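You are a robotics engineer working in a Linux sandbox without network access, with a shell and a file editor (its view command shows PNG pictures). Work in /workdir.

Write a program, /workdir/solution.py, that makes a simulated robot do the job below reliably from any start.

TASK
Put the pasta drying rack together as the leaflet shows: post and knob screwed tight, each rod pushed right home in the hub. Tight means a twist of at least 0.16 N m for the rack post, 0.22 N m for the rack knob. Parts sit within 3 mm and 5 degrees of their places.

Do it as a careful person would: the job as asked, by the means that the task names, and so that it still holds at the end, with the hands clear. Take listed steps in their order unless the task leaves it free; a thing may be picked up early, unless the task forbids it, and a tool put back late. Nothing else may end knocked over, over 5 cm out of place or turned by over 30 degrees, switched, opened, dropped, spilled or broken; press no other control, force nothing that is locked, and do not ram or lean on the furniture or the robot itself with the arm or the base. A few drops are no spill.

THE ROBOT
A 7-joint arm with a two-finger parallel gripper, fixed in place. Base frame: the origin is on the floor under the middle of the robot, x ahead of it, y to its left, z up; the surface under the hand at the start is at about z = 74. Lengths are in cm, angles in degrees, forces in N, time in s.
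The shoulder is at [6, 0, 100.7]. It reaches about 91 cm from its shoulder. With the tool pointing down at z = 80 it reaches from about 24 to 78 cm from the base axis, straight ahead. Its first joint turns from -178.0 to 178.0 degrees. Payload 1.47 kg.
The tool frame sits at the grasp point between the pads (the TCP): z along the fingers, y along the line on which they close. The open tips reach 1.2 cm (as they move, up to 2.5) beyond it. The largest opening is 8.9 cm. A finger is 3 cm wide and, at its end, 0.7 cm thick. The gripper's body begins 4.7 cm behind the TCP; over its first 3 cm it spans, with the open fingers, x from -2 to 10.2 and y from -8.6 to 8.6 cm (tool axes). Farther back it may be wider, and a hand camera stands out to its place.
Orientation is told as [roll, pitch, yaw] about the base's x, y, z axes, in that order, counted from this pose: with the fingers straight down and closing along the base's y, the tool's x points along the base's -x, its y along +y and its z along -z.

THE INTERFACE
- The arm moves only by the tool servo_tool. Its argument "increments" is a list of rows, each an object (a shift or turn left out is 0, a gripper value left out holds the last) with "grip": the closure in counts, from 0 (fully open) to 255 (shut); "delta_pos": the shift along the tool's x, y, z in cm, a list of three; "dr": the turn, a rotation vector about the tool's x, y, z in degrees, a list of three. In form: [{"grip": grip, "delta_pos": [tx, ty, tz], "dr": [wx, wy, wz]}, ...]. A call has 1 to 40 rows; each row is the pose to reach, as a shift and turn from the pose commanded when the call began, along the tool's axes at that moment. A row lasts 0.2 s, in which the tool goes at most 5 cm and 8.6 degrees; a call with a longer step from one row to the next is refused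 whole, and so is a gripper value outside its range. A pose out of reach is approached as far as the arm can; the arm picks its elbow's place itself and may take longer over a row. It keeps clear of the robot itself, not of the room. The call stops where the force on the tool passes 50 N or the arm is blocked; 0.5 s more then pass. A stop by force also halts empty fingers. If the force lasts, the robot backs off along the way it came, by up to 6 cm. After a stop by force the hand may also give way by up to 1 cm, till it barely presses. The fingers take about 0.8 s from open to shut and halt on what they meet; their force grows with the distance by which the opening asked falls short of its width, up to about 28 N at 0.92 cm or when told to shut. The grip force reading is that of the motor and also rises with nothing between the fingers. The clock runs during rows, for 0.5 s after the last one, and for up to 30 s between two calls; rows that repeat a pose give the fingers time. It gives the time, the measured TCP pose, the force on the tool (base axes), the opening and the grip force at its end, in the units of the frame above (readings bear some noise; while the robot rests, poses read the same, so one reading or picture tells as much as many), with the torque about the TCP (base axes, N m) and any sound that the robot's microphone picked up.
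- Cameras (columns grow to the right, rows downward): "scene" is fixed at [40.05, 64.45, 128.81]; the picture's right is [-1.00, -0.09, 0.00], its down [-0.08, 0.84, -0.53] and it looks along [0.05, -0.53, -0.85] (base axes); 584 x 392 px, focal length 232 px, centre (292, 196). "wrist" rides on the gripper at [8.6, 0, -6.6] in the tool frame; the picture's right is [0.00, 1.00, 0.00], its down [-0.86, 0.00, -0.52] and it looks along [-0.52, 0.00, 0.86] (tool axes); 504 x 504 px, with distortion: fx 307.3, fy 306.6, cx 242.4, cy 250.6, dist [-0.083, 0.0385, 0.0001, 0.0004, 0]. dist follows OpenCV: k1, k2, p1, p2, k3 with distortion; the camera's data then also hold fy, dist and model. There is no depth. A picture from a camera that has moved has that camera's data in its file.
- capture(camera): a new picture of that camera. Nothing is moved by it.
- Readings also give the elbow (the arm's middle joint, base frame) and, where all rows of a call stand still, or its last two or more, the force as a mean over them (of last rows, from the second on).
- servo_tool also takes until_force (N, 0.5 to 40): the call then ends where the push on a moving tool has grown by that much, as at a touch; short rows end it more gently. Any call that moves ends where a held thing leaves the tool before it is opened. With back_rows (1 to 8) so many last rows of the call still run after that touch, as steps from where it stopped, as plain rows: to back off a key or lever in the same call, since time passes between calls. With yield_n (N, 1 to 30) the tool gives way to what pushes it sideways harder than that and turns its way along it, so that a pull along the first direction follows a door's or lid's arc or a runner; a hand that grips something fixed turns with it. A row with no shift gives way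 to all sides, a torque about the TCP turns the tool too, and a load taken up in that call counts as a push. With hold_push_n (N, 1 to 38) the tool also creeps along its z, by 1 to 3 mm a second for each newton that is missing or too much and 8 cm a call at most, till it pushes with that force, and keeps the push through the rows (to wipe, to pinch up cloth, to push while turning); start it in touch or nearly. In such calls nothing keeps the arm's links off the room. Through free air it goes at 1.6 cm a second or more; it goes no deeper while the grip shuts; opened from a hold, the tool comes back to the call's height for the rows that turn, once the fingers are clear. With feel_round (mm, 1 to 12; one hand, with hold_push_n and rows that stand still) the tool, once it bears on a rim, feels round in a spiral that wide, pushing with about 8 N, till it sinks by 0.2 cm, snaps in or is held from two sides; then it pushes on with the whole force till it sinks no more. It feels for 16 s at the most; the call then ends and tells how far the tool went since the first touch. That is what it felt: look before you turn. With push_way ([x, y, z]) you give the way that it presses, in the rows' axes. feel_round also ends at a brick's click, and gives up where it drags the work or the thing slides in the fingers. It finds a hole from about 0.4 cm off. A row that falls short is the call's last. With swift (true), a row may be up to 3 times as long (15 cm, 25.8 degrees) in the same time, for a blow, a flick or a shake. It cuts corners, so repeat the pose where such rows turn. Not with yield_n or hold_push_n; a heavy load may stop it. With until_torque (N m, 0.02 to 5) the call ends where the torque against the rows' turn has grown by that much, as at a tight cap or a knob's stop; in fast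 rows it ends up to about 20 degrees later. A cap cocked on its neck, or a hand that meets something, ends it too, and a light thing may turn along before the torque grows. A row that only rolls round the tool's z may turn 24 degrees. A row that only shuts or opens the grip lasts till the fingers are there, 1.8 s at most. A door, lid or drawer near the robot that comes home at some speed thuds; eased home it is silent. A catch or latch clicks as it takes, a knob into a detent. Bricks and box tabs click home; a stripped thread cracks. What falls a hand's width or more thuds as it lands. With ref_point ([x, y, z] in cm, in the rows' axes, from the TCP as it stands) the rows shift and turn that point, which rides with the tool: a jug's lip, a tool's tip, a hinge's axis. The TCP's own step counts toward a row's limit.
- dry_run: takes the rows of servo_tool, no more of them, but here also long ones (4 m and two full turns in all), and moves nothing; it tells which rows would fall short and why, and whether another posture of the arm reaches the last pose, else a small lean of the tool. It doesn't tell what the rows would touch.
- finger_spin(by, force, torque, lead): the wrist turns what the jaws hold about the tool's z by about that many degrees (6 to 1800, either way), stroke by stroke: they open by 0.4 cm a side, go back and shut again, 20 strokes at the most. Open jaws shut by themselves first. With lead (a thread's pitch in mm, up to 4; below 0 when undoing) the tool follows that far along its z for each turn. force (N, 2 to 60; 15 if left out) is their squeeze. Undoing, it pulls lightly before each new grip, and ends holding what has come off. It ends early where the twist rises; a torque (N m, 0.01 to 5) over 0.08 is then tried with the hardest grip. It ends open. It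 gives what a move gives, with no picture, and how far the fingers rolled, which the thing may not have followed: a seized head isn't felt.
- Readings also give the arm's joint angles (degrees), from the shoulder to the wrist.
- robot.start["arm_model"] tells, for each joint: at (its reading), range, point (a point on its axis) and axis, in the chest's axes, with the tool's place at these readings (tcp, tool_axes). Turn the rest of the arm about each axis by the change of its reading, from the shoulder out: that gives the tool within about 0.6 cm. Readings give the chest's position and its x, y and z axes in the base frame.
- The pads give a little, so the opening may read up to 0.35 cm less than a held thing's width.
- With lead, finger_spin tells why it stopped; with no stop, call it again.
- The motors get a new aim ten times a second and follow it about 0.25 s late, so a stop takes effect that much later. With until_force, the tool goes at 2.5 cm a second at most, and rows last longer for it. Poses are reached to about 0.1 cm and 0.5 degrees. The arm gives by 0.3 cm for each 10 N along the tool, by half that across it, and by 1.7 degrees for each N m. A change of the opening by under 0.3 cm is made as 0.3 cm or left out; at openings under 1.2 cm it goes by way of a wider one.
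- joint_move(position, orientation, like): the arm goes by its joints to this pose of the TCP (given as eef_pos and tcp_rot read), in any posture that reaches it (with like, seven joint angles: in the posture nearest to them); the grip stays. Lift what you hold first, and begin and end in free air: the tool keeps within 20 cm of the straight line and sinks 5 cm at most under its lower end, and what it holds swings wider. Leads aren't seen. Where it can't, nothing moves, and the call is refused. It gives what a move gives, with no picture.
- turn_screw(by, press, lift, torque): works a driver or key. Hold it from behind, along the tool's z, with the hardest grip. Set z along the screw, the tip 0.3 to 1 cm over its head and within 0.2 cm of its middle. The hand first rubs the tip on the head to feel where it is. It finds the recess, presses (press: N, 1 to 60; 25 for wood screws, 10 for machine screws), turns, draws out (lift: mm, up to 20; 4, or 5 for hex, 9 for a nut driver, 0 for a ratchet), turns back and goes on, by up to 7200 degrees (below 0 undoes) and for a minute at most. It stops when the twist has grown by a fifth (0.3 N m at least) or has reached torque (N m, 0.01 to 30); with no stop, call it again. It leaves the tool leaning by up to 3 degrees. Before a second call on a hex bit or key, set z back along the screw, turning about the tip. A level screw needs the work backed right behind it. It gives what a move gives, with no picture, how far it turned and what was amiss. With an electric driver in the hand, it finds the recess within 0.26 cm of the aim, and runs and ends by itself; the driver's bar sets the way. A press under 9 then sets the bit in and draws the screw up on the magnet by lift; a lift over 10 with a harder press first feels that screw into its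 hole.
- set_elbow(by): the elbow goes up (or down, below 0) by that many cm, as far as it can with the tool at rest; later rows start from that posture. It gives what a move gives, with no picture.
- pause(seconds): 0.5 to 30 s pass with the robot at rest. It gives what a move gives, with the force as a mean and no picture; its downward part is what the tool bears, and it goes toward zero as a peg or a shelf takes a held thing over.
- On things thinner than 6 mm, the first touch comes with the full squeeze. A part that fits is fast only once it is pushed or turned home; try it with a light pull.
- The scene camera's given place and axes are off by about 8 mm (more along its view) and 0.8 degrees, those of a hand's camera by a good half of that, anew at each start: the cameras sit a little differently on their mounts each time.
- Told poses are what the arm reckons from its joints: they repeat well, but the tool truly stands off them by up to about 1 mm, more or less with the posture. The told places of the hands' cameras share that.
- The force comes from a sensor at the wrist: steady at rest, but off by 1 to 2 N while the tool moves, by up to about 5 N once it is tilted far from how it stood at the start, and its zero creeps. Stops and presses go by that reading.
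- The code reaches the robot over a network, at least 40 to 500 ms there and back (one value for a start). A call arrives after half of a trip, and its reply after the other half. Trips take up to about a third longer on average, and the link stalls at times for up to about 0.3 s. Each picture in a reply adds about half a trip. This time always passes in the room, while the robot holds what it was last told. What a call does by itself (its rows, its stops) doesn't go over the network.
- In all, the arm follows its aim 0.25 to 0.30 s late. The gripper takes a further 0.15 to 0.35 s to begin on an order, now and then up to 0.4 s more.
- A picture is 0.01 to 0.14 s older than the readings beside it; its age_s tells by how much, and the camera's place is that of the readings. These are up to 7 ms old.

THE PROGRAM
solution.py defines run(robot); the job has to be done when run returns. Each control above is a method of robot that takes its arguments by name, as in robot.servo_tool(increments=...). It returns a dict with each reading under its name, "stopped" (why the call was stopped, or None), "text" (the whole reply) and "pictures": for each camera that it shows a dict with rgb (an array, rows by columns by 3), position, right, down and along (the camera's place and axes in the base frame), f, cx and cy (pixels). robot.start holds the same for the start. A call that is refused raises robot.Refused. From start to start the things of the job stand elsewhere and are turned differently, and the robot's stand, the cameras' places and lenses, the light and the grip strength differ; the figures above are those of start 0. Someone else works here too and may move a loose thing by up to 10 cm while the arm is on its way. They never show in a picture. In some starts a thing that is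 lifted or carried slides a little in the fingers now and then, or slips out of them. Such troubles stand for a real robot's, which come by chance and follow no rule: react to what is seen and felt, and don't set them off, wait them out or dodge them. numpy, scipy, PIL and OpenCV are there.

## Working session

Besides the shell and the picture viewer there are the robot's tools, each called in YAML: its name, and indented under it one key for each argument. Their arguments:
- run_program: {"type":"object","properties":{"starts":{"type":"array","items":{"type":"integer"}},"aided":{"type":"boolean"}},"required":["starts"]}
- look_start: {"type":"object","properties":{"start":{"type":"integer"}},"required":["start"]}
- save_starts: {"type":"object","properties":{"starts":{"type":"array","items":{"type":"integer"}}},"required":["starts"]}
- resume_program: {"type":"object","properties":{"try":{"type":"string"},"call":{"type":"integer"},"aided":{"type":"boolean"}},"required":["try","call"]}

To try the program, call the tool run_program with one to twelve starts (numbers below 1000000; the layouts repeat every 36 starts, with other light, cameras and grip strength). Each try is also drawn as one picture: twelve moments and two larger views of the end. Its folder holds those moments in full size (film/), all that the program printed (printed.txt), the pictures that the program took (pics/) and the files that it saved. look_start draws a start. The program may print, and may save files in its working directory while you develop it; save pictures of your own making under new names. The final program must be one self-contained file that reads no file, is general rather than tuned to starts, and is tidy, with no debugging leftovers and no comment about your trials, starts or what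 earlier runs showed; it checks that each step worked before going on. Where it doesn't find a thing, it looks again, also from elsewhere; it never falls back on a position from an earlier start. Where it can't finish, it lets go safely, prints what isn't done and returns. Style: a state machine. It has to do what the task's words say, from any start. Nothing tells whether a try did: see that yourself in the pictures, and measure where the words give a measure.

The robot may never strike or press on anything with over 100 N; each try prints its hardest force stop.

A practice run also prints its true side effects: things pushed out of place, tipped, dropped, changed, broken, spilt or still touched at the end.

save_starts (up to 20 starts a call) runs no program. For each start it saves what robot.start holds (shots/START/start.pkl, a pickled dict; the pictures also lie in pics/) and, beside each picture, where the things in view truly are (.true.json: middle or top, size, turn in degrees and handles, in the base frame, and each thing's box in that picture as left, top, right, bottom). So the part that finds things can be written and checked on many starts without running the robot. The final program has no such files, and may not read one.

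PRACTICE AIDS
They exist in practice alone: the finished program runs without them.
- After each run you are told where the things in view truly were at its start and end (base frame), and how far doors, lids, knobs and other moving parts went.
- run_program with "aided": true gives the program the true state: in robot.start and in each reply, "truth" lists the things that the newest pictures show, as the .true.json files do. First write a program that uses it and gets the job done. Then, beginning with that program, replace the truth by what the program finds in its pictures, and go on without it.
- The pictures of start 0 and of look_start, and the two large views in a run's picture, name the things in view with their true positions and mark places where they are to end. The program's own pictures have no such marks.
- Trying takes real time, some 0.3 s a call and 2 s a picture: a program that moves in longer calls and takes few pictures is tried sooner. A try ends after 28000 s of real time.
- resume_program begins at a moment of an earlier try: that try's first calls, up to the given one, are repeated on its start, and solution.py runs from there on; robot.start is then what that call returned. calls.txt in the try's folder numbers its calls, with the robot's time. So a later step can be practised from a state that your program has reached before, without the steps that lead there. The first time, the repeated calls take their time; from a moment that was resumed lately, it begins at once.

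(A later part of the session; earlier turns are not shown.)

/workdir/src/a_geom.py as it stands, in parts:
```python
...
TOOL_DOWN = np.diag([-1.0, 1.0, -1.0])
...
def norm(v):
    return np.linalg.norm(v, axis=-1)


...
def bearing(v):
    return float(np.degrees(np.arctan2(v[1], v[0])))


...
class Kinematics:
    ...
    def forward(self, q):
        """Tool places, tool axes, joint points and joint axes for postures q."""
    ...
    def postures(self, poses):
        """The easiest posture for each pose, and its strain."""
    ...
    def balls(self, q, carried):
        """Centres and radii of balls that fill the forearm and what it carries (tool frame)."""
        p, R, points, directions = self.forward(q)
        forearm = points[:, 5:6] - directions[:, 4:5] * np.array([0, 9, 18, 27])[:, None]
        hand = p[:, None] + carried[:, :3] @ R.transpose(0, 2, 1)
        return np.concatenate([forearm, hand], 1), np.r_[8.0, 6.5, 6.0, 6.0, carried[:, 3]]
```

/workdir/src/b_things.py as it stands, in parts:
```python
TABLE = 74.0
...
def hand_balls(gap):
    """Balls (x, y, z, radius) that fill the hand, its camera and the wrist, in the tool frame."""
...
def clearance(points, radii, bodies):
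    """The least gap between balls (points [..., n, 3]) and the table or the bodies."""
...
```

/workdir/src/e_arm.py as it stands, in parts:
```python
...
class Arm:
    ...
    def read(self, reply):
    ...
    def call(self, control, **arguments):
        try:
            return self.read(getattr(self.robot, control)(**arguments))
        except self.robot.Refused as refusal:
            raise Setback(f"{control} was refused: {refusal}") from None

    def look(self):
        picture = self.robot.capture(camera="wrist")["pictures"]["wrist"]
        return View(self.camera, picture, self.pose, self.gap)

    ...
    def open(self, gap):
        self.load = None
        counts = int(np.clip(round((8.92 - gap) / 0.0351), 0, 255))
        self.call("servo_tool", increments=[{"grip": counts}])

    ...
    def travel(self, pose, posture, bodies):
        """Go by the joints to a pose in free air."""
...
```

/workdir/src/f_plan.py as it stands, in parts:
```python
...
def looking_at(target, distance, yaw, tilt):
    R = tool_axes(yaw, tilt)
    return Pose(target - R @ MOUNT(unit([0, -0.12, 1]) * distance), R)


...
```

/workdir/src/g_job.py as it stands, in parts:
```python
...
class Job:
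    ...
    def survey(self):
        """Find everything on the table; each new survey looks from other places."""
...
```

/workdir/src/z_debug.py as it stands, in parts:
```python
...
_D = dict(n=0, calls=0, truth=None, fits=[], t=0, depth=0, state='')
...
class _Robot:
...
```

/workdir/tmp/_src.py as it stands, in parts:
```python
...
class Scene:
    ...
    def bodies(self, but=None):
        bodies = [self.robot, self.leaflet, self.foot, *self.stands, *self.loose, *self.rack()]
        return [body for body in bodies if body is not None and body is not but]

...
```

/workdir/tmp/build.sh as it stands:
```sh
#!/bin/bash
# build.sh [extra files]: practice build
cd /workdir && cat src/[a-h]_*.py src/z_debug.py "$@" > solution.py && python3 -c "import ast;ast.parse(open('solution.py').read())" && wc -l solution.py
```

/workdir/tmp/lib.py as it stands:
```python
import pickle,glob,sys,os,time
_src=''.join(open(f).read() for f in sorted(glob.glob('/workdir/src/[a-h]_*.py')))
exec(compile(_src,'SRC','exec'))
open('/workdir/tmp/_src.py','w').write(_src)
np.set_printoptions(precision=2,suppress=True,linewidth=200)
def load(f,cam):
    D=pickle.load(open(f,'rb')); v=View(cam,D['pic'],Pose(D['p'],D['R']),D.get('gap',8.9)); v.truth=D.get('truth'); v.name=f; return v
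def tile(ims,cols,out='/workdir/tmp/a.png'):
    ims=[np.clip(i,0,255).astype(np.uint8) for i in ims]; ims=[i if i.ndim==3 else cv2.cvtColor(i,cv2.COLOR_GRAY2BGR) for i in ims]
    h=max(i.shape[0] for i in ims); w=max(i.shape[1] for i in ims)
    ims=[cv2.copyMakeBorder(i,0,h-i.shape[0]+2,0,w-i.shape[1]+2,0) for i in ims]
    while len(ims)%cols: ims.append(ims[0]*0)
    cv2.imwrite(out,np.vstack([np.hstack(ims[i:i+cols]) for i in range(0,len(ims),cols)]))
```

```bash
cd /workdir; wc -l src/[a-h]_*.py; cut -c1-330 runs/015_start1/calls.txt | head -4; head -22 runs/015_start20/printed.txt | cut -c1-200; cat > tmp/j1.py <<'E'
exec(open('/workdir/tmp/lib.py').read())
for s in range(36):
    st=pickle.load(open(f'shots/{s}/start.pkl','rb')); print(s,st['eef_pos'],st['tcp_rot'][2],np.round(st['joint angles']).astype(int).tolist(),end=' | ' if s%2==0 else '\n')
E
python3 tmp/j1.py
```

```text
  173 src/a_geom.py
  159 src/b_things.py
  211 src/c_see.py
  182 src/d_survey.py
  106 src/e_arm.py
  177 src/f_plan.py
  405 src/g_job.py
 1413 total
1 1.0 s servo_tool
2 2.5 s servo_tool
3 4.2 s servo_tool
4 5.4 s servo_tool
SURVEY call 0 t=0 cpu=0
    fit foot v6 s0.93 [46.19 11.82 76.5 ] tilt 0.0 az -106.1 err [ 0.39  0.12 -0.  ] tilt 0
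CALIBRATE call 15 t=20 cpu=3
    fit foot v10 s0.98 [45.9 11.7 76.5] tilt 0.0 az -168.8 err [ 0.1 -0.  -0. ] tilt 0
    fit foot v10 s0.98 [45.9 11.7 76.5] tilt 0.0 az -173.1 err [ 0.1 -0.   0. ] tilt 0
    fit foot v6 s0.97 [46.04 11.74 76.5 ] tilt 0.0 az -122.4 err [ 0.24  0.04 -0.  ] tilt 0
    identify hub v6 s0.98 [ 47.08 -16.87  76.83] tilt 10.7 az 82.7 err [ 0.08 -0.07 -0.07] tilt 10 yaw -108
    identify post v6 s0.79 [ 58.06 -16.36  76.3 ] tilt 86.7 az -134.9 err [ 0.06 -0.06  0.1 ] tilt 87
    identify rod v6 s0.97 [42.64 34.55 76.54] tilt 89.8 az 11.1 err [ 0.24  0.15 -0.06] tilt 90 yaw 102
    identify rod v6 s0.99 [41.83 38.47 76.59] tilt 89.8 az 11.0 err [ 0.23  0.07 -0.01] tilt 90 yaw 102
    identify rod v6 s1.00 [41.09 42.43 76.56] tilt 90.1 az 11.1 err [ 0.29  0.13 -0.04] tilt 90 yaw 102
    identify rod v6 s0.96 [40.28 46.35 76.61] tilt 90.1 az 11.0 err [0.28 0.15 0.01] tilt 90 yaw 102
    identify rod v6 s0.97 [39.51 50.26 76.62] tilt 90.2 az 11.2 err [0.31 0.16 0.02] tilt 90 yaw 102
    identify rod v6 s0.96 [38.66 54.24 76.41] tilt 89.4 az 11.0 err [ 0.26  0.24 -0.19] tilt 90 yaw 102
    identify knob v6 s0.90 [ 39.71 -26.52  76.65] tilt 7.2 az -88.9 err [ 0.01 -0.02 -0.05] tilt 0
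    camera [ 0.11  0.36 -0.33] [ 0.15 -0.12  0.71]
LOCATE call 26 t=38 cpu=10
    identify post v12 s0.90 [ 58.06 -16.38  76.22] tilt 86.5 az -135.0 err [ 0.06 -0.08  0.02] tilt 87
    plan mount grip [ 1.08  0.   10.26] lean 55 open 4.6 cost 0.0 0.5 0.3 [ -27   20   -1  119   49   42 -111] [ 36  26   0  98 -32 102 -32]
PICK call 33 t=55 cpu=10
    track post v13 s0.99 [ 58.07 -16.37  76.3 ] tilt 86.9 az -134.9 err [ 0.07 -0.07  0.1 ] tilt 87
MOUNT call 39 t=69 cpu=10
0 [31.47, 34.77, 105.29] 0.1 [54, -9, 0, 113, 0, 76, -126] | 1 [45.78, -7.18, 99.49] 0.2 [-97, -50, 65, 123, 44, 86, 132]
2 [41.32, 23.47, 102.53] 0.0 [44, -11, -10, 118, -2, 72, -145] | 3 [40.81, 21.83, 105.8] 0.0 [54, -14, -20, 116, -5, 78, -144]
4 [46.3, -14.17, 103.34] -0.1 [-52, -12, 30, 116, 6, 74, 156] | 5 [38.86, -4.85, 108.39] 0.1 [-82, -51, 45, 122, 34, 98, 136]
6 [14.56, 33.68, 103.13] 0.0 [76, -26, -1, 131, 0, 75, -104] | 7 [39.49, 35.36, 101.87] -0.1 [44, 2, 3, 106, 0, 72, -133]
8 [35.7, 14.06, 110.04] 0.1 [65, -34, -28, 121, -15, 89, -138] | 9 [38.79, 36.68, 105.98] 0.0 [48, 2, 0, 99, 0, 79, -132]
10 [46.1, -4.53, 104.24] 0.1 [-94, -48, 61, 117, 40, 91, 138] | 11 [44.12, 14.01, 101.52] 0.1 [88, -29, -57, 122, -24, 76, -139]
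12 [37.5, 11.32, 106.74] 0.0 [70, -37, -36, 126, -21, 86, -139] | 13 [45.23, 28.41, 103.18] -0.2 [33, 1, 3, 105, 0, 74, -144]
14 [38.19, 26.12, 108.56] 0.0 [42, -12, -3, 110, -1, 82, -140] | 15 [26.17, 41.42, 109.37] 0.0 [63, -3, 1, 100, 0, 84, -116]
16 [36.72, 13.12, 105.73] 0.0 [62, -33, -29, 128, -16, 82, -141] | 17 [27.54, 27.61, 104.66] 0.0 [51, -25, 0, 128, 0, 77, -128]
18 [40.84, -1.54, 109.32] 0.0 [74, -49, -48, 118, -34, 98, -147] | 19 [47.08, 23.93, 101.04] 0.0 [28, 0, 2, 110, 0, 70, -150]
20 [27.09, 34.63, 100.12] 0.0 [57, -14, 2, 126, 0, 68, -122] | 21 [19.51, 49.16, 99.86] 0.0 [74, 7, 1, 104, 0, 70, -105]
22 [35.6, 15.1, 99.08] 0.0 [58, -32, -26, 139, -14, 70, -140] | 23 [44.89, -11.27, 103.85] 0.0 [-100, -44, 61, 118, 37, 88, 131]
24 [14.07, 43.91, 103.39] 0.0 [77, -6, 2, 113, 0, 73, -101] | 25 [43.75, 23.89, 107.35] 0.1 [33, -6, -1, 106, 0, 80, -148]
26 [14.98, 37.95, 104.38] 0.0 [77, -17, -1, 122, 0, 75, -103] | 27 [42.57, -16.55, 106.13] 0.0 [-39, -16, 13, 117, 4, 78, 152]
28 [22.09, 41.55, 102.97] 0.0 [67, -6, 2, 114, 0, 73, -111] | 29 [45.73, -7.25, 100.8] 0.1 [-98, -50, 64, 121, 43, 88, 132]
30 [45.37, -9.3, 100.31] 0.0 [-99, -48, 64, 122, 42, 85, 131] | 31 [46.41, 26.4, 99.6] -0.1 [24, 2, 9, 110, 0, 68, -147]
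32 [38.36, -7.96, 108.75] 0.3 [-89, -52, 46, 121, 34, 99, 129] | 33 [40.18, 28.35, 107.59] 0.0 [40, -7, 0, 107, 0, 80, -140]
34 [44.07, 30.18, 105.22] 0.0 [36, 1, 2, 102, 0, 77, -142] | 35 [22.76, 38.28, 106.55] 0.0 [65, -12, 1, 113, 0, 78, -114]
```

```bash
cd /workdir && cat > tmp/x.py <<'E'
def run(robot):
    R=_Robot(robot); job=Job(R); arm=job.arm; kin=arm.kinematics
    def jm(q,tag):
        q=np.array(q,float); aim=kin.pose(q); q0=arm.q.copy(); t0=_D['t']
        path=kin.forward(np.linspace(q0,q,30))[0]; line=np.linspace(path[0],path[-1],200)
        info='dev %.0f sink %.0f'%(norm(path[:,None]-line).min(1).max(),min(path[0,2],path[-1,2])-path[:,2].min())
        try:
            arm.call('joint_move',position=aim.p.tolist(),orientation=Rotation.from_matrix(aim.R@TOOL_DOWN).as_euler('xyz',degrees=True).tolist(),like=q.tolist())
            print(tag,q0.round().astype(int),q.round().astype(int),'diff',(arm.q-q).round().astype(int),info,'%.1fs'%(_D['t']-t0)); return True
        except Setback as e: print(tag,q0.round().astype(int),q.round().astype(int),aim.p,info,e); return False
    spot=np.array([37,12,TABLE]); goal=kin.postures([looking_at(spot,52,.5*bearing(spot),26)])[0][0]
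    route=arm.route(goal,[job.scene.robot]); print(np.round(route))
    q0=arm.q.copy()
    for f in (.33,.5,.66,1): jm(q0+(goal-q0)*f,'f%.2f'%f)
    for q in ([0,0,35,90,0,90,0],[0,0,-35,90,30,70,100],[0,0,-35,90,30,70,158],[0,0,0,90,0,90,-158],[20,0,0,90,80,60,0],[20,0,0,90,-80,60,0],[20,0,0,110,0,-35,0],[20,0,0,110,130,-40,80],[20,0,0,90,0,125,0],[20,-40,0,150,0,70,0],[20,-60,0,150,0,100,0],[-50,-60,0,90,0,100,100],[50,-60,0,90,0,100,-100],[0,0,0,90,0,90,0]): jm(q,'t')
    job.survey()
    foot=job.scene.foot
    out=bearing(foot.middle-kin.shoulder); n=0
    for yaw,tilt,d in [(y,t,d) for y in (-140,-100,-50,0,50,100,140) for t,d in((0,24),(26,24),(55,26),(10,17))]:
        pose=looking_at(foot.middle,d,out+yaw,tilt); q,s=kin.postures([pose])
        if s[0]<3 and clearance(*kin.balls(q,hand_balls(8.9)),job.scene.bodies())[0]>2.5:
            try: arm.travel(pose,q[0],job.scene.bodies()); _D['state']=(yaw,tilt,d); arm.look()
            except Setback as e: print(yaw,tilt,e,q.round(),arm.q)
    print('\n'*60)
E
tmp/build.sh tmp/x.py
```

```text
1517 solution.py
```

run_program:
  starts: [1,18,30,3]
  aided: true

```text
start 1: the program ran to its end; ended at 178 s after 94 calls; force stops 0; side effects: none; picture: runs/016_start1/film.png
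truly, at the start (base frame, cm): marble foot middle [44.7, 4.0, 76.5], turned -46.0 degrees; rack hub middle [48.3, -16.4, 77.1], turned 66.0 degrees; drying rod middle [51.3, 45.4, 76.6], turned 58.0 degrees; drying rod middle [49.2, 42.0, 76.6], turned 58.0 degrees; drying rod middle [47.0, 38.7, 76.6], turned 58.0 degrees; drying rod middle [44.9, 35.3, 76.6], turned 58.0 degrees; drying rod middle [42.8, 31.9, 76.6], turned 58.0 degrees; drying rod middle [40.6, 28.5, 76.6], turned 58.0 degrees; rack post middle [65.4, -8.6, 75.5], turned -46.0 degrees; rack knob middle [35.3, -18.9, 76.7], turned -29.0 degrees; hub board middle [48.0, -20.0, 75.9], turned -90.0 degrees
truly, at the end (base frame, cm): marble foot middle [44.7, 4.0, 76.5], turned -46.0 degrees; rack hub middle [48.3, -16.4, 77.1], turned 66.0 degrees; drying rod middle [51.3, 45.4, 76.6], turned 58.0 degrees; drying rod middle [49.2, 42.0, 76.6], turned 58.0 degrees; drying rod middle [47.0, 38.7, 76.6], turned 58.0 degrees; drying rod middle [44.9, 35.3, 76.6], turned 58.0 degrees; drying rod middle [42.8, 31.9, 76.6], turned 58.0 degrees; drying rod middle [40.6, 28.5, 76.6], turned 58.0 degrees; rack post middle [65.4, -8.6, 75.5], turned -46.0 degrees; rack knob middle [35.3, -18.9, 76.7], turned -29.0 degrees; hub board middle [48.0, -20.0, 75.9], turned -90.0 degrees; rod board middle [46.0, 37.0, 75.3], turned -122.0 degrees; pasta rack leaflet middle [85.2, 8.5, 87.3], turned -90.0 degrees
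0.50 [-97 -50  65 123  44  86 132] [-33 -54  33 129  17  82  78] [ 36.5    7.16 112.5 ] dev 2 sink 0 joint_move was refused: it found no way there; nothing moved
f0.66 [-97 -50  65 123  44  86 132] [-12 -55  22 132   9  81  60] [ 33.41   8.86 115.03] dev 2 sink 0 joint_move was refused: it found no way there; nothing moved
f1.00 [-97 -50  65 123  44  86 132] [ 32 -58   0 136 -10  78  23] diff [0 0 0 0 0 0 0] dev 3 sink 0 4.8s
t [ 32 -58   1 136 -10  78  23] [ 0  0 35 90  0 90  0] diff [ 3  0 -3  0  0  0  0] dev 3 sink 0 2.4s
    posture [  0.   0. -35.  90.  30.  70. 100.] -> [-29.6, 0.1, -5.4, 89.9, 30.2, 70.2, 99.8]
t [ 3  0 32 90  0 90  0] [  0   0 -35  90  30  70 100] diff [-30   0  30   0   0   0   0] dev 7 sink 0 3.8s
    posture [  0.   0. -35.  90.  30.  70. 158.] -> [-29.2, 0.0, -5.8, 89.9, 30.0, 70.1, 158.2]
t [-30   0  -5  90  30  70 100] [  0   0 -35  90  30  70 158] diff [-29   0  29   0   0   0   0] dev 0 sink 0 2.5s
t [-29   0  -6  90  30  70 158] [   0    0    0   90    0   90 -158] diff [-9  0  9  0  0  0  0] dev 2 sink 0 8.1s
t [  -9    0    9   90    0   90 -158] [20  0  0 90 80 60  0] diff [-18   0  18   0   0   0   0] dev 5 sink 0 4.2s
t [ 2  0 18 90 80 60  0] [ 20   0   0  90 -80  60   0] diff [-19   0  19   0   0   0   0] dev 15 sink 15 4.3s
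    posture [ 20.   0.   0. 110.   0. -35.   0.] -> [112.7, -41.1, -67.6, 99.0, -147.1, 26.1, 104.1]
t [  1   0  19  90 -80  60   0] [ 20   0   0 110   0 -35   0] diff [  93  -41  -68  -11 -147   61  104] dev 11 sink 7 3.5s
t [ 113  -41  -68   99 -147   26  104] [ 20   0   0 110 130 -40  80] diff [ 16   0 -16   0   0   0   0] dev 16 sink 0 6.5s
t [ 36   0 -16 110 130 -40  80] [ 20   0   0  90   0 125   0] diff [ 10   0 -10   0   0   0   0] dev 32 sink 0 4.9s
t [ 30   0 -10  90   0 125   0] [ 20 -40   0 150   0  70   0] diff [-1  0  1  0  0  0  0] dev 0 sink 0 2.4s
t [ 19 -40   1 150   0  70   0] [ 20 -60   0 150   0 100   0] diff [-1  0  1  0  0  0  0] dev 0 sink 0 1.7s
t [ 19 -60   1 150   0 100   0] [-50 -60   0  90   0 100 100] [ 13.35  -8.76 143.4 ] dev 8 sink 0 joint_move was refused: it found no way there; nothing moved
t [ 19 -60   1 150   0 100   0] [  50  -60    0   90    0  100 -100] diff [ 0  0  0  0 -1  0  0] dev 6 sink 0 3.5s
t [  50  -60    0   90   -1  100 -100] [ 0  0  0 90  0 90  0] diff [ 7  0 -7  0  0  0  0] dev 11 sink 0 3.2s
    fit foot v6 s0.92 [45.45  4.31 76.5 ] tilt 0.0 az -179.2 err [ 0.75  0.31 -0.  ] tilt 0

start 18: the program ran to its end; ended at 127 s after 84 calls; force stops 0; side effects: none; picture: runs/016_start18/film.png
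truly, at the start (base frame, cm): marble foot middle [39.7, 7.3, 76.5], turned 78.0 degrees; rack hub middle [28.8, -14.9, 77.1], turned -115.0 degrees; drying rod middle [43.7, 50.0, 76.6], turned 68.0 degrees; drying rod middle [42.2, 46.3, 76.6], turned 68.0 degrees; drying rod middle [40.8, 42.5, 76.6], turned 68.0 degrees; drying rod middle [39.3, 38.8, 76.6], turned 68.0 degrees; drying rod middle [37.8, 35.1, 76.6], turned 68.0 degrees; drying rod middle [36.4, 31.4, 76.6], turned 68.0 degrees; rack post middle [47.3, -4.3, 75.5], turned -89.0 degrees; rack knob middle [23.7, -30.5, 75.8], turned 112.0 degrees; hub board middle [36.2, -20.2, 75.9], turned -100.0 degrees; pasta rack leaflet middle [67.2, 17.6, 87.3], turned -88.0 degrees
truly, at the end (base frame, cm): marble foot middle [39.7, 7.3, 76.5], turned 78.0 degrees; rack hub middle [28.8, -14.9, 77.1], turned -115.0 degrees; drying rod middle [43.7, 50.0, 76.6], turned 68.0 degrees; drying rod middle [42.2, 46.3, 76.6], turned 68.0 degrees; drying rod middle [40.8, 42.5, 76.6], turned 68.0 degrees; drying rod middle [39.3, 38.8, 76.6], turned 68.0 degrees; drying rod middle [37.8, 35.1, 76.6], turned 68.0 degrees; drying rod middle [36.4, 31.4, 76.6], turned 68.0 degrees; rack post middle [47.3, -4.3, 75.5], turned -89.0 degrees; rack knob middle [23.7, -30.5, 75.8], turned 112.0 degrees; pasta rack leaflet middle [67.2, 17.6, 87.3], turned -88.0 degrees; hub board middle [36.2, -20.2, 75.9], turned -100.0 degrees; rod board middle [40.0, 40.8, 75.3], turned -112.0 degrees
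36.  -10.   78.   23.]]
f0.33 [  74  -49  -48  118  -34   98 -147] [ 60 -52 -32 124 -26  92 -91] diff [0 0 0 0 0 0 0] dev 0 sink 0 1.9s
f0.50 [ 61 -52 -32 124 -26  92 -91] [ 53 -53 -24 127 -22  88 -62] diff [-3  1  1  1  2 -1 -2] dev 0 sink 0 1.3s
f0.66 [ 50 -53 -22 127 -20  87 -64] [ 46 -55 -16 130 -18  85 -35] diff [0 0 0 0 0 0 0] dev 0 sink 0 1.4s
f1.00 [ 46 -55 -16 130 -18  85 -34] [ 32 -58   0 136 -10  78  23] diff [0 0 0 0 0 0 0] dev 0 sink 0 1.9s
t [ 32 -58   0 136 -10  78  23] [ 0  0 35 90  0 90  0] diff [ 4  0 -4  0  0  0  0] dev 3 sink 0 2.0s
    posture [  0.   0. -35.  90.  30.  70. 100.] -> [-29.0, 0.0, -6.1, 90.0, 30.1, 70.0, 99.9]
t [ 4  0 31 90  0 90  0] [  0   0 -35  90  30  70 100] diff [-29   0  29   0   0   0   0] dev 7 sink 0 2.7s
    posture [  0.   0. -35.  90.  30.  70. 158.] -> [-28.5, -0.2, -6.5, 90.3, 30.1, 69.7, 157.9]
t [-29   0  -6  90  30  70 100] [  0   0 -35  90  30  70 158] diff [-28   0  28   0   0   0   0] dev 0 sink 0 1.9s
t [-28   0  -6  90  30  70 158] [   0    0    0   90    0   90 -158] diff [-8  0  8  0  0  0  0] dev 2 sink 0 7.0s
t [  -8    0    8   90    0   90 -158] [20  0  0 90 80 60  0] diff [-17   0  17   0   0   0   0] dev 5 sink 0 3.8s
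t [ 3  0 17 90 80 60  0] [ 20   0   0  90 -80  60   0] diff [-18   0  18   0   0   0   0] dev 14 sink 14 4.0s
    posture [ 20.   0.   0. 110.   0. -35.   0.] -> [112.8, -41.2, -67.4, 99.1, -146.3, 26.7, 103.2]
t [  2   0  18  90 -80  60   0] [ 20   0   0 110   0 -35   0] diff [  93  -41  -67  -11 -146   62  103] dev 12 sink 7 2.9s
t [ 113  -41  -67   99 -146   27  103] [ 20   0   0 110 130 -40  80] diff [ 16   0 -16   0   0   0   0] dev 16 sink 0 6.2s
t [ 36   0 -16 110 130 -40  80] [ 20   0   0  90   0 125   0] diff [ 8  0 -8  0  0  0  0] dev 32 sink 0 4.5s
t [ 28   0  -8  90   0 125   0] [ 20 -40   0 150   0  70   0] diff [0 0 0 0 0 0 0] dev 0 sink 0 2.0s
t [ 20 -40   0 150   0  70   0] [ 20 -60   0 150   0 100   0] diff [0 0 0 0 0 0 0] dev 0 sink 0 1.4s
t [ 20 -60   0 150   0 100   0] [-50 -60   0  90   0 100 100] [ 13.33  -8.77 143.4 ] dev 8 sink 0 joint_move was refused: it found no way there; nothing moved
t [ 20 -60   0 150   0 100   0] [  50  -60    0   90    0  100 -100] diff [1 0 0 0 0 0 0] dev 6 sink 0 2.8s
t [  51  -60    0   90    0  100 -100] [ 0  0  0 90  0 90  0] diff [ 8  0 -8  0  0  0  0] dev 11 sink 0 2.9s
    fit foot v6 s0.99 [39.82  7.28 76.5 ] tilt 0.0 az 112.5 err [ 0.12 -0.02 -0.  ] tilt 0

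start 30: the program ran to its end; ended at 129 s after 83 calls; force stops 0; side effects: none; picture: runs/016_start30/film.png
truly, at the start (base frame, cm): marble foot middle [56.1, 11.4, 76.5], turned 45.0 degrees; rack hub middle [44.4, -27.2, 77.1], turned -175.0 degrees; drying rod middle [38.7, 53.9, 76.6], turned 101.0 degrees; drying rod middle [39.5, 50.0, 76.6], turned 101.0 degrees; drying rod middle [40.3, 46.1, 76.6], turned 101.0 degrees; drying rod middle [41.1, 42.2, 76.6], turned 101.0 degrees; drying rod middle [41.9, 38.2, 76.6], turned 101.0 degrees; drying rod middle [42.7, 34.3, 76.6], turned 101.0 degrees; rack post middle [56.7, -20.6, 76.4], turned 137.0 degrees; rack knob middle [48.5, -6.8, 75.8], turned 112.0 degrees; hub board middle [44.9, -23.8, 75.9], turned -96.0 degrees; pasta rack leaflet middle [80.0, 9.0, 87.3], turned -90.0 degrees
truly, at the end (base frame, cm): marble foot middle [56.1, 11.4, 76.5], turned 45.0 degrees; rack hub middle [44.4, -27.2, 77.1], turned -175.0 degrees; drying rod middle [38.7, 53.9, 76.6], turned 101.0 degrees; drying rod middle [39.5, 50.0, 76.6], turned 101.0 degrees; drying rod middle [40.3, 46.1, 76.6], turned 101.0 degrees; drying rod middle [41.1, 42.2, 76.6], turned 101.0 degrees; drying rod middle [41.9, 38.2, 76.6], turned 101.0 degrees; drying rod middle [42.7, 34.3, 76.6], turned 101.0 degrees; rack post middle [56.7, -20.6, 76.4], turned 137.0 degrees; rack knob middle [48.5, -6.8, 75.8], turned 112.0 degrees; pasta rack leaflet middle [80.0, 9.0, 87.3], turned -90.0 degrees; hub board middle [44.9, -23.8, 75.9], turned -96.0 degrees; rod board middle [40.7, 44.2, 75.3], turned -79.0 degrees
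moved
f0.50 [-99 -48  64 122  42  85 131] [-34 -53  32 129  16  82  77] [ 36.93   6.06 112.59] dev 2 sink 0 joint_move was refused: it found no way there; nothing moved
f0.66 [-99 -48  64 122  42  85 131] [-13 -54  22 131   8  80  60] [ 33.83   8.18 115.04] dev 2 sink 0 joint_move was refused: it found no way there; nothing moved
f1.00 [-99 -48  64 122  42  85 131] [ 32 -58   0 136 -10  78  23] diff [0 0 0 0 0 0 0] dev 3 sink 0 4.1s
t [ 32 -58   0 136 -10  78  23] [ 0  0 35 90  0 90  0] diff [ 4  0 -4  0  0  0  0] dev 3 sink 0 2.1s
    posture [  0.   0. -35.  90.  30.  70. 100.] -> [-29.5, 0.0, -5.6, 90.0, 30.2, 70.1, 99.6]
t [ 4  0 32 90  0 90  0] [  0   0 -35  90  30  70 100] diff [-30   0  29   0   0   0   0] dev 7 sink 0 3.1s
    posture [  0.   0. -35.  90.  30.  70. 158.] -> [-29.0, 0.1, -6.0, 89.8, 29.8, 70.3, 158.2]
t [-30   0  -6  90  30  70 100] [  0   0 -35  90  30  70 158] diff [-29   0  29   0   0   0   0] dev 0 sink 0 2.1s
t [-29   0  -6  90  30  70 158] [   0    0    0   90    0   90 -158] diff [-9  0  9  0  0  0  0] dev 2 sink 0 7.1s
t [  -9    0    9   90    0   90 -158] [20  0  0 90 80 60  0] diff [-18   0  18   0   0   0   0] dev 5 sink 0 4.0s
t [ 2  0 18 90 80 60  0] [ 20   0   0  90 -80  60   0] diff [-18   0  19   0   0   0   0] dev 15 sink 15 4.1s
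    posture [ 20.   0.   0. 110.   0. -35.   0.] -> [112.9, -41.2, -67.6, 99.1, -146.5, 26.7, 103.4]
t [  2   0  19  90 -80  60   0] [ 20   0   0 110   0 -35   0] diff [  93  -41  -68  -11 -146   62  103] dev 12 sink 7 3.2s
t [ 113  -41  -68   99 -146   27  103] [ 20   0   0 110 130 -40  80] diff [ 16   0 -16   0   0   0   0] dev 16 sink 0 6.3s
t [ 36   0 -16 110 130 -40  80] [ 20   0   0  90   0 125   0] diff [ 10   0 -10   0   0   0   0] dev 32 sink 0 4.7s
t [ 30   0 -10  90   0 125   0] [ 20 -40   0 150   0  70   0] diff [-1  0  0  0  0  0  0] dev 0 sink 0 2.1s
t [ 19 -40   0 150   0  70   0] [ 20 -60   0 150   0 100   0] diff [-1  0  0  0  0  0  0] dev 0 sink 0 1.6s
t [ 19 -60   0 150   0 100   0] [-50 -60   0  90   0 100 100] [ 13.37  -8.78 143.4 ] dev 8 sink 0 joint_move was refused: it found no way there; nothing moved
t [ 19 -60   0 150   0 100   0] [  50  -60    0   90    0  100 -100] diff [1 0 0 0 0 0 0] dev 6 sink 0 3.1s
t [  51  -60    0   90    0  100 -100] [ 0  0  0 90  0 90  0] diff [ 7  0 -7  0  0  0  0] dev 11 sink 0 3.0s
    fit foot v6 s0.79 [55.77 11.4  76.49] tilt 0.0 az -128.7 err [-0.33  0.   -0.01] tilt 0

start 3: the program ran to its end; ended at 114 s after 73 calls; force stops 0; side effects: none; picture: runs/016_start3/film.png
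truly, at the start (base frame, cm): marble foot middle [72.9, 8.5, 76.5], turned 2.0 degrees; rack hub middle [56.1, -28.5, 77.1], turned -159.0 degrees; drying rod middle [60.8, 51.2, 76.6], turned 102.0 degrees; drying rod middle [61.6, 47.3, 76.6], turned 102.0 degrees; drying rod middle [62.5, 43.4, 76.6], turned 102.0 degrees; drying rod middle [63.3, 39.5, 76.6], turned 102.0 degrees; drying rod middle [64.1, 35.6, 76.6], turned 102.0 degrees; drying rod middle [65.0, 31.7, 76.6], turned 102.0 degrees; rack post middle [66.4, -12.9, 75.5], turned 110.0 degrees; rack knob middle [49.5, -19.1, 76.7], turned -147.0 degrees; rod board middle [62.9, 41.5, 75.3], turned -78.0 degrees
truly, at the end (base frame, cm): marble foot middle [72.9, 8.5, 76.5], turned 2.0 degrees; rack hub middle [56.1, -28.5, 77.1], turned -159.0 degrees; drying rod middle [60.8, 51.2, 76.6], turned 102.0 degrees; drying rod middle [61.6, 47.3, 76.6], turned 102.0 degrees; drying rod middle [62.5, 43.4, 76.6], turned 102.0 degrees; drying rod middle [63.3, 39.5, 76.6], turned 102.0 degrees; drying rod middle [64.1, 35.6, 76.6], turned 102.0 degrees; drying rod middle [65.0, 31.7, 76.6], turned 102.0 degrees; rack post middle [66.4, -12.9, 75.5], turned 110.0 degrees; rack knob middle [49.5, -19.1, 76.7], turned -147.0 degrees; pasta rack leaflet middle [94.9, 8.2, 87.3], turned -88.0 degrees; rod board middle [62.9, 41.5, 75.3], turned -78.0 degrees; hub board middle [57.3, -24.2, 75.9], turned -90.0 degrees
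23.]]
f0.33 [  54  -14  -20  116   -5   78 -144] [ 47 -29 -13 123  -6  78 -89] diff [-2  0  1  0  1  0  0] dev 0 sink 0 1.9s
f0.50 [ 45 -28 -12 123  -6  78 -89] [ 43 -36 -10 126  -7  78 -60] diff [0 0 0 0 0 0 0] dev 0 sink 0 1.4s
f0.66 [ 43 -36 -10 126  -7  78 -60] [ 39 -43  -6 129  -8  78 -34] diff [-1  0  0  0  0  0  0] dev 0 sink 0 1.4s
f1.00 [ 39 -43  -6 129  -8  78 -34] [ 32 -58   0 136 -10  78  23] diff [0 0 0 0 0 0 0] dev 0 sink 0 2.0s
t [ 32 -58   0 136 -10  78  23] [ 0  0 35 90  0 90  0] diff [ 3  0 -3  0  0  0  0] dev 3 sink 0 2.0s
    posture [  0.   0. -35.  90.  30.  70. 100.] -> [-29.7, 0.0, -5.4, 90.0, 30.0, 70.0, 100.0]
t [ 3  0 32 90  0 90  0] [  0   0 -35  90  30  70 100] diff [-30   0  30   0   0   0   0] dev 7 sink 0 2.9s
    posture [  0.   0. -35.  90.  30.  70. 158.] -> [-29.1, -0.2, -5.8, 90.2, 29.9, 69.7, 158.0]
t [-30   0  -5  90  30  70 100] [  0   0 -35  90  30  70 158] diff [-29   0  29   0   0   0   0] dev 0 sink 0 2.0s
t [-29   0  -6  90  30  70 158] [   0    0    0   90    0   90 -158] diff [-9  0  9  0  0  0  0] dev 2 sink 0 7.0s
t [  -9    0    9   90    0   90 -158] [20  0  0 90 80 60  0] diff [-18   0  18   0   0   0   0] dev 5 sink 0 3.9s
t [ 2  0 18 90 80 60  0] [ 20   0   0  90 -80  60   0] diff [-19   0  19   0   0   0   0] dev 15 sink 15 4.0s
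    posture [ 20.   0.   0. 110.   0. -35.   0.] -> [113.0, -41.2, -67.7, 99.0, -146.7, 26.5, 103.8]
t [  1   0  19  90 -80  60   0] [ 20   0   0 110   0 -35   0] diff [  93  -41  -68  -11 -147   62  104] dev 12 sink 7 3.0s
t [ 113  -41  -68   99 -147   26  104] [ 20   0   0 110 130 -40  80] diff [ 16   0 -16   0   0   0   0] dev 16 sink 0 6.3s
t [ 36   0 -16 110 130 -40  80] [ 20   0   0  90   0 125   0] diff [ 10   0 -10   0   0   0   0] dev 32 sink 0 4.5s
t [ 30   0 -10  90   0 125   0] [ 20 -40   0 150   0  70   0] diff [0 0 0 0 0 0 0] dev 0 sink 0 2.1s
t [ 20 -40   0 150   0  70   0] [ 20 -60   0 150   0 100   0] diff [ 0  0  0  0  0  0 -1] dev 0 sink 0 1.4s
t [ 20 -60   0 150   0 100  -1] [-50 -60   0  90   0 100 100] [ 13.37  -8.76 143.38] dev 8 sink 0 joint_move was refused: it found no way there; nothing moved
t [ 20 -60   0 150   0 100  -1] [  50  -60    0   90    0  100 -100] diff [1 0 0 0 0 0 0] dev 6 sink 0 2.9s
t [  51  -60    0   90    0  100 -100] [ 0  0  0 90  0 90  0] diff [ 8  0 -8  0  0  0  0] dev 11 sink 0 2.8s
    fit foot v6 s0.99 [73.73  8.74 76.5 ] tilt 0.0 az 13.3 err [0.83 0.24 0.  ] tilt 0
```

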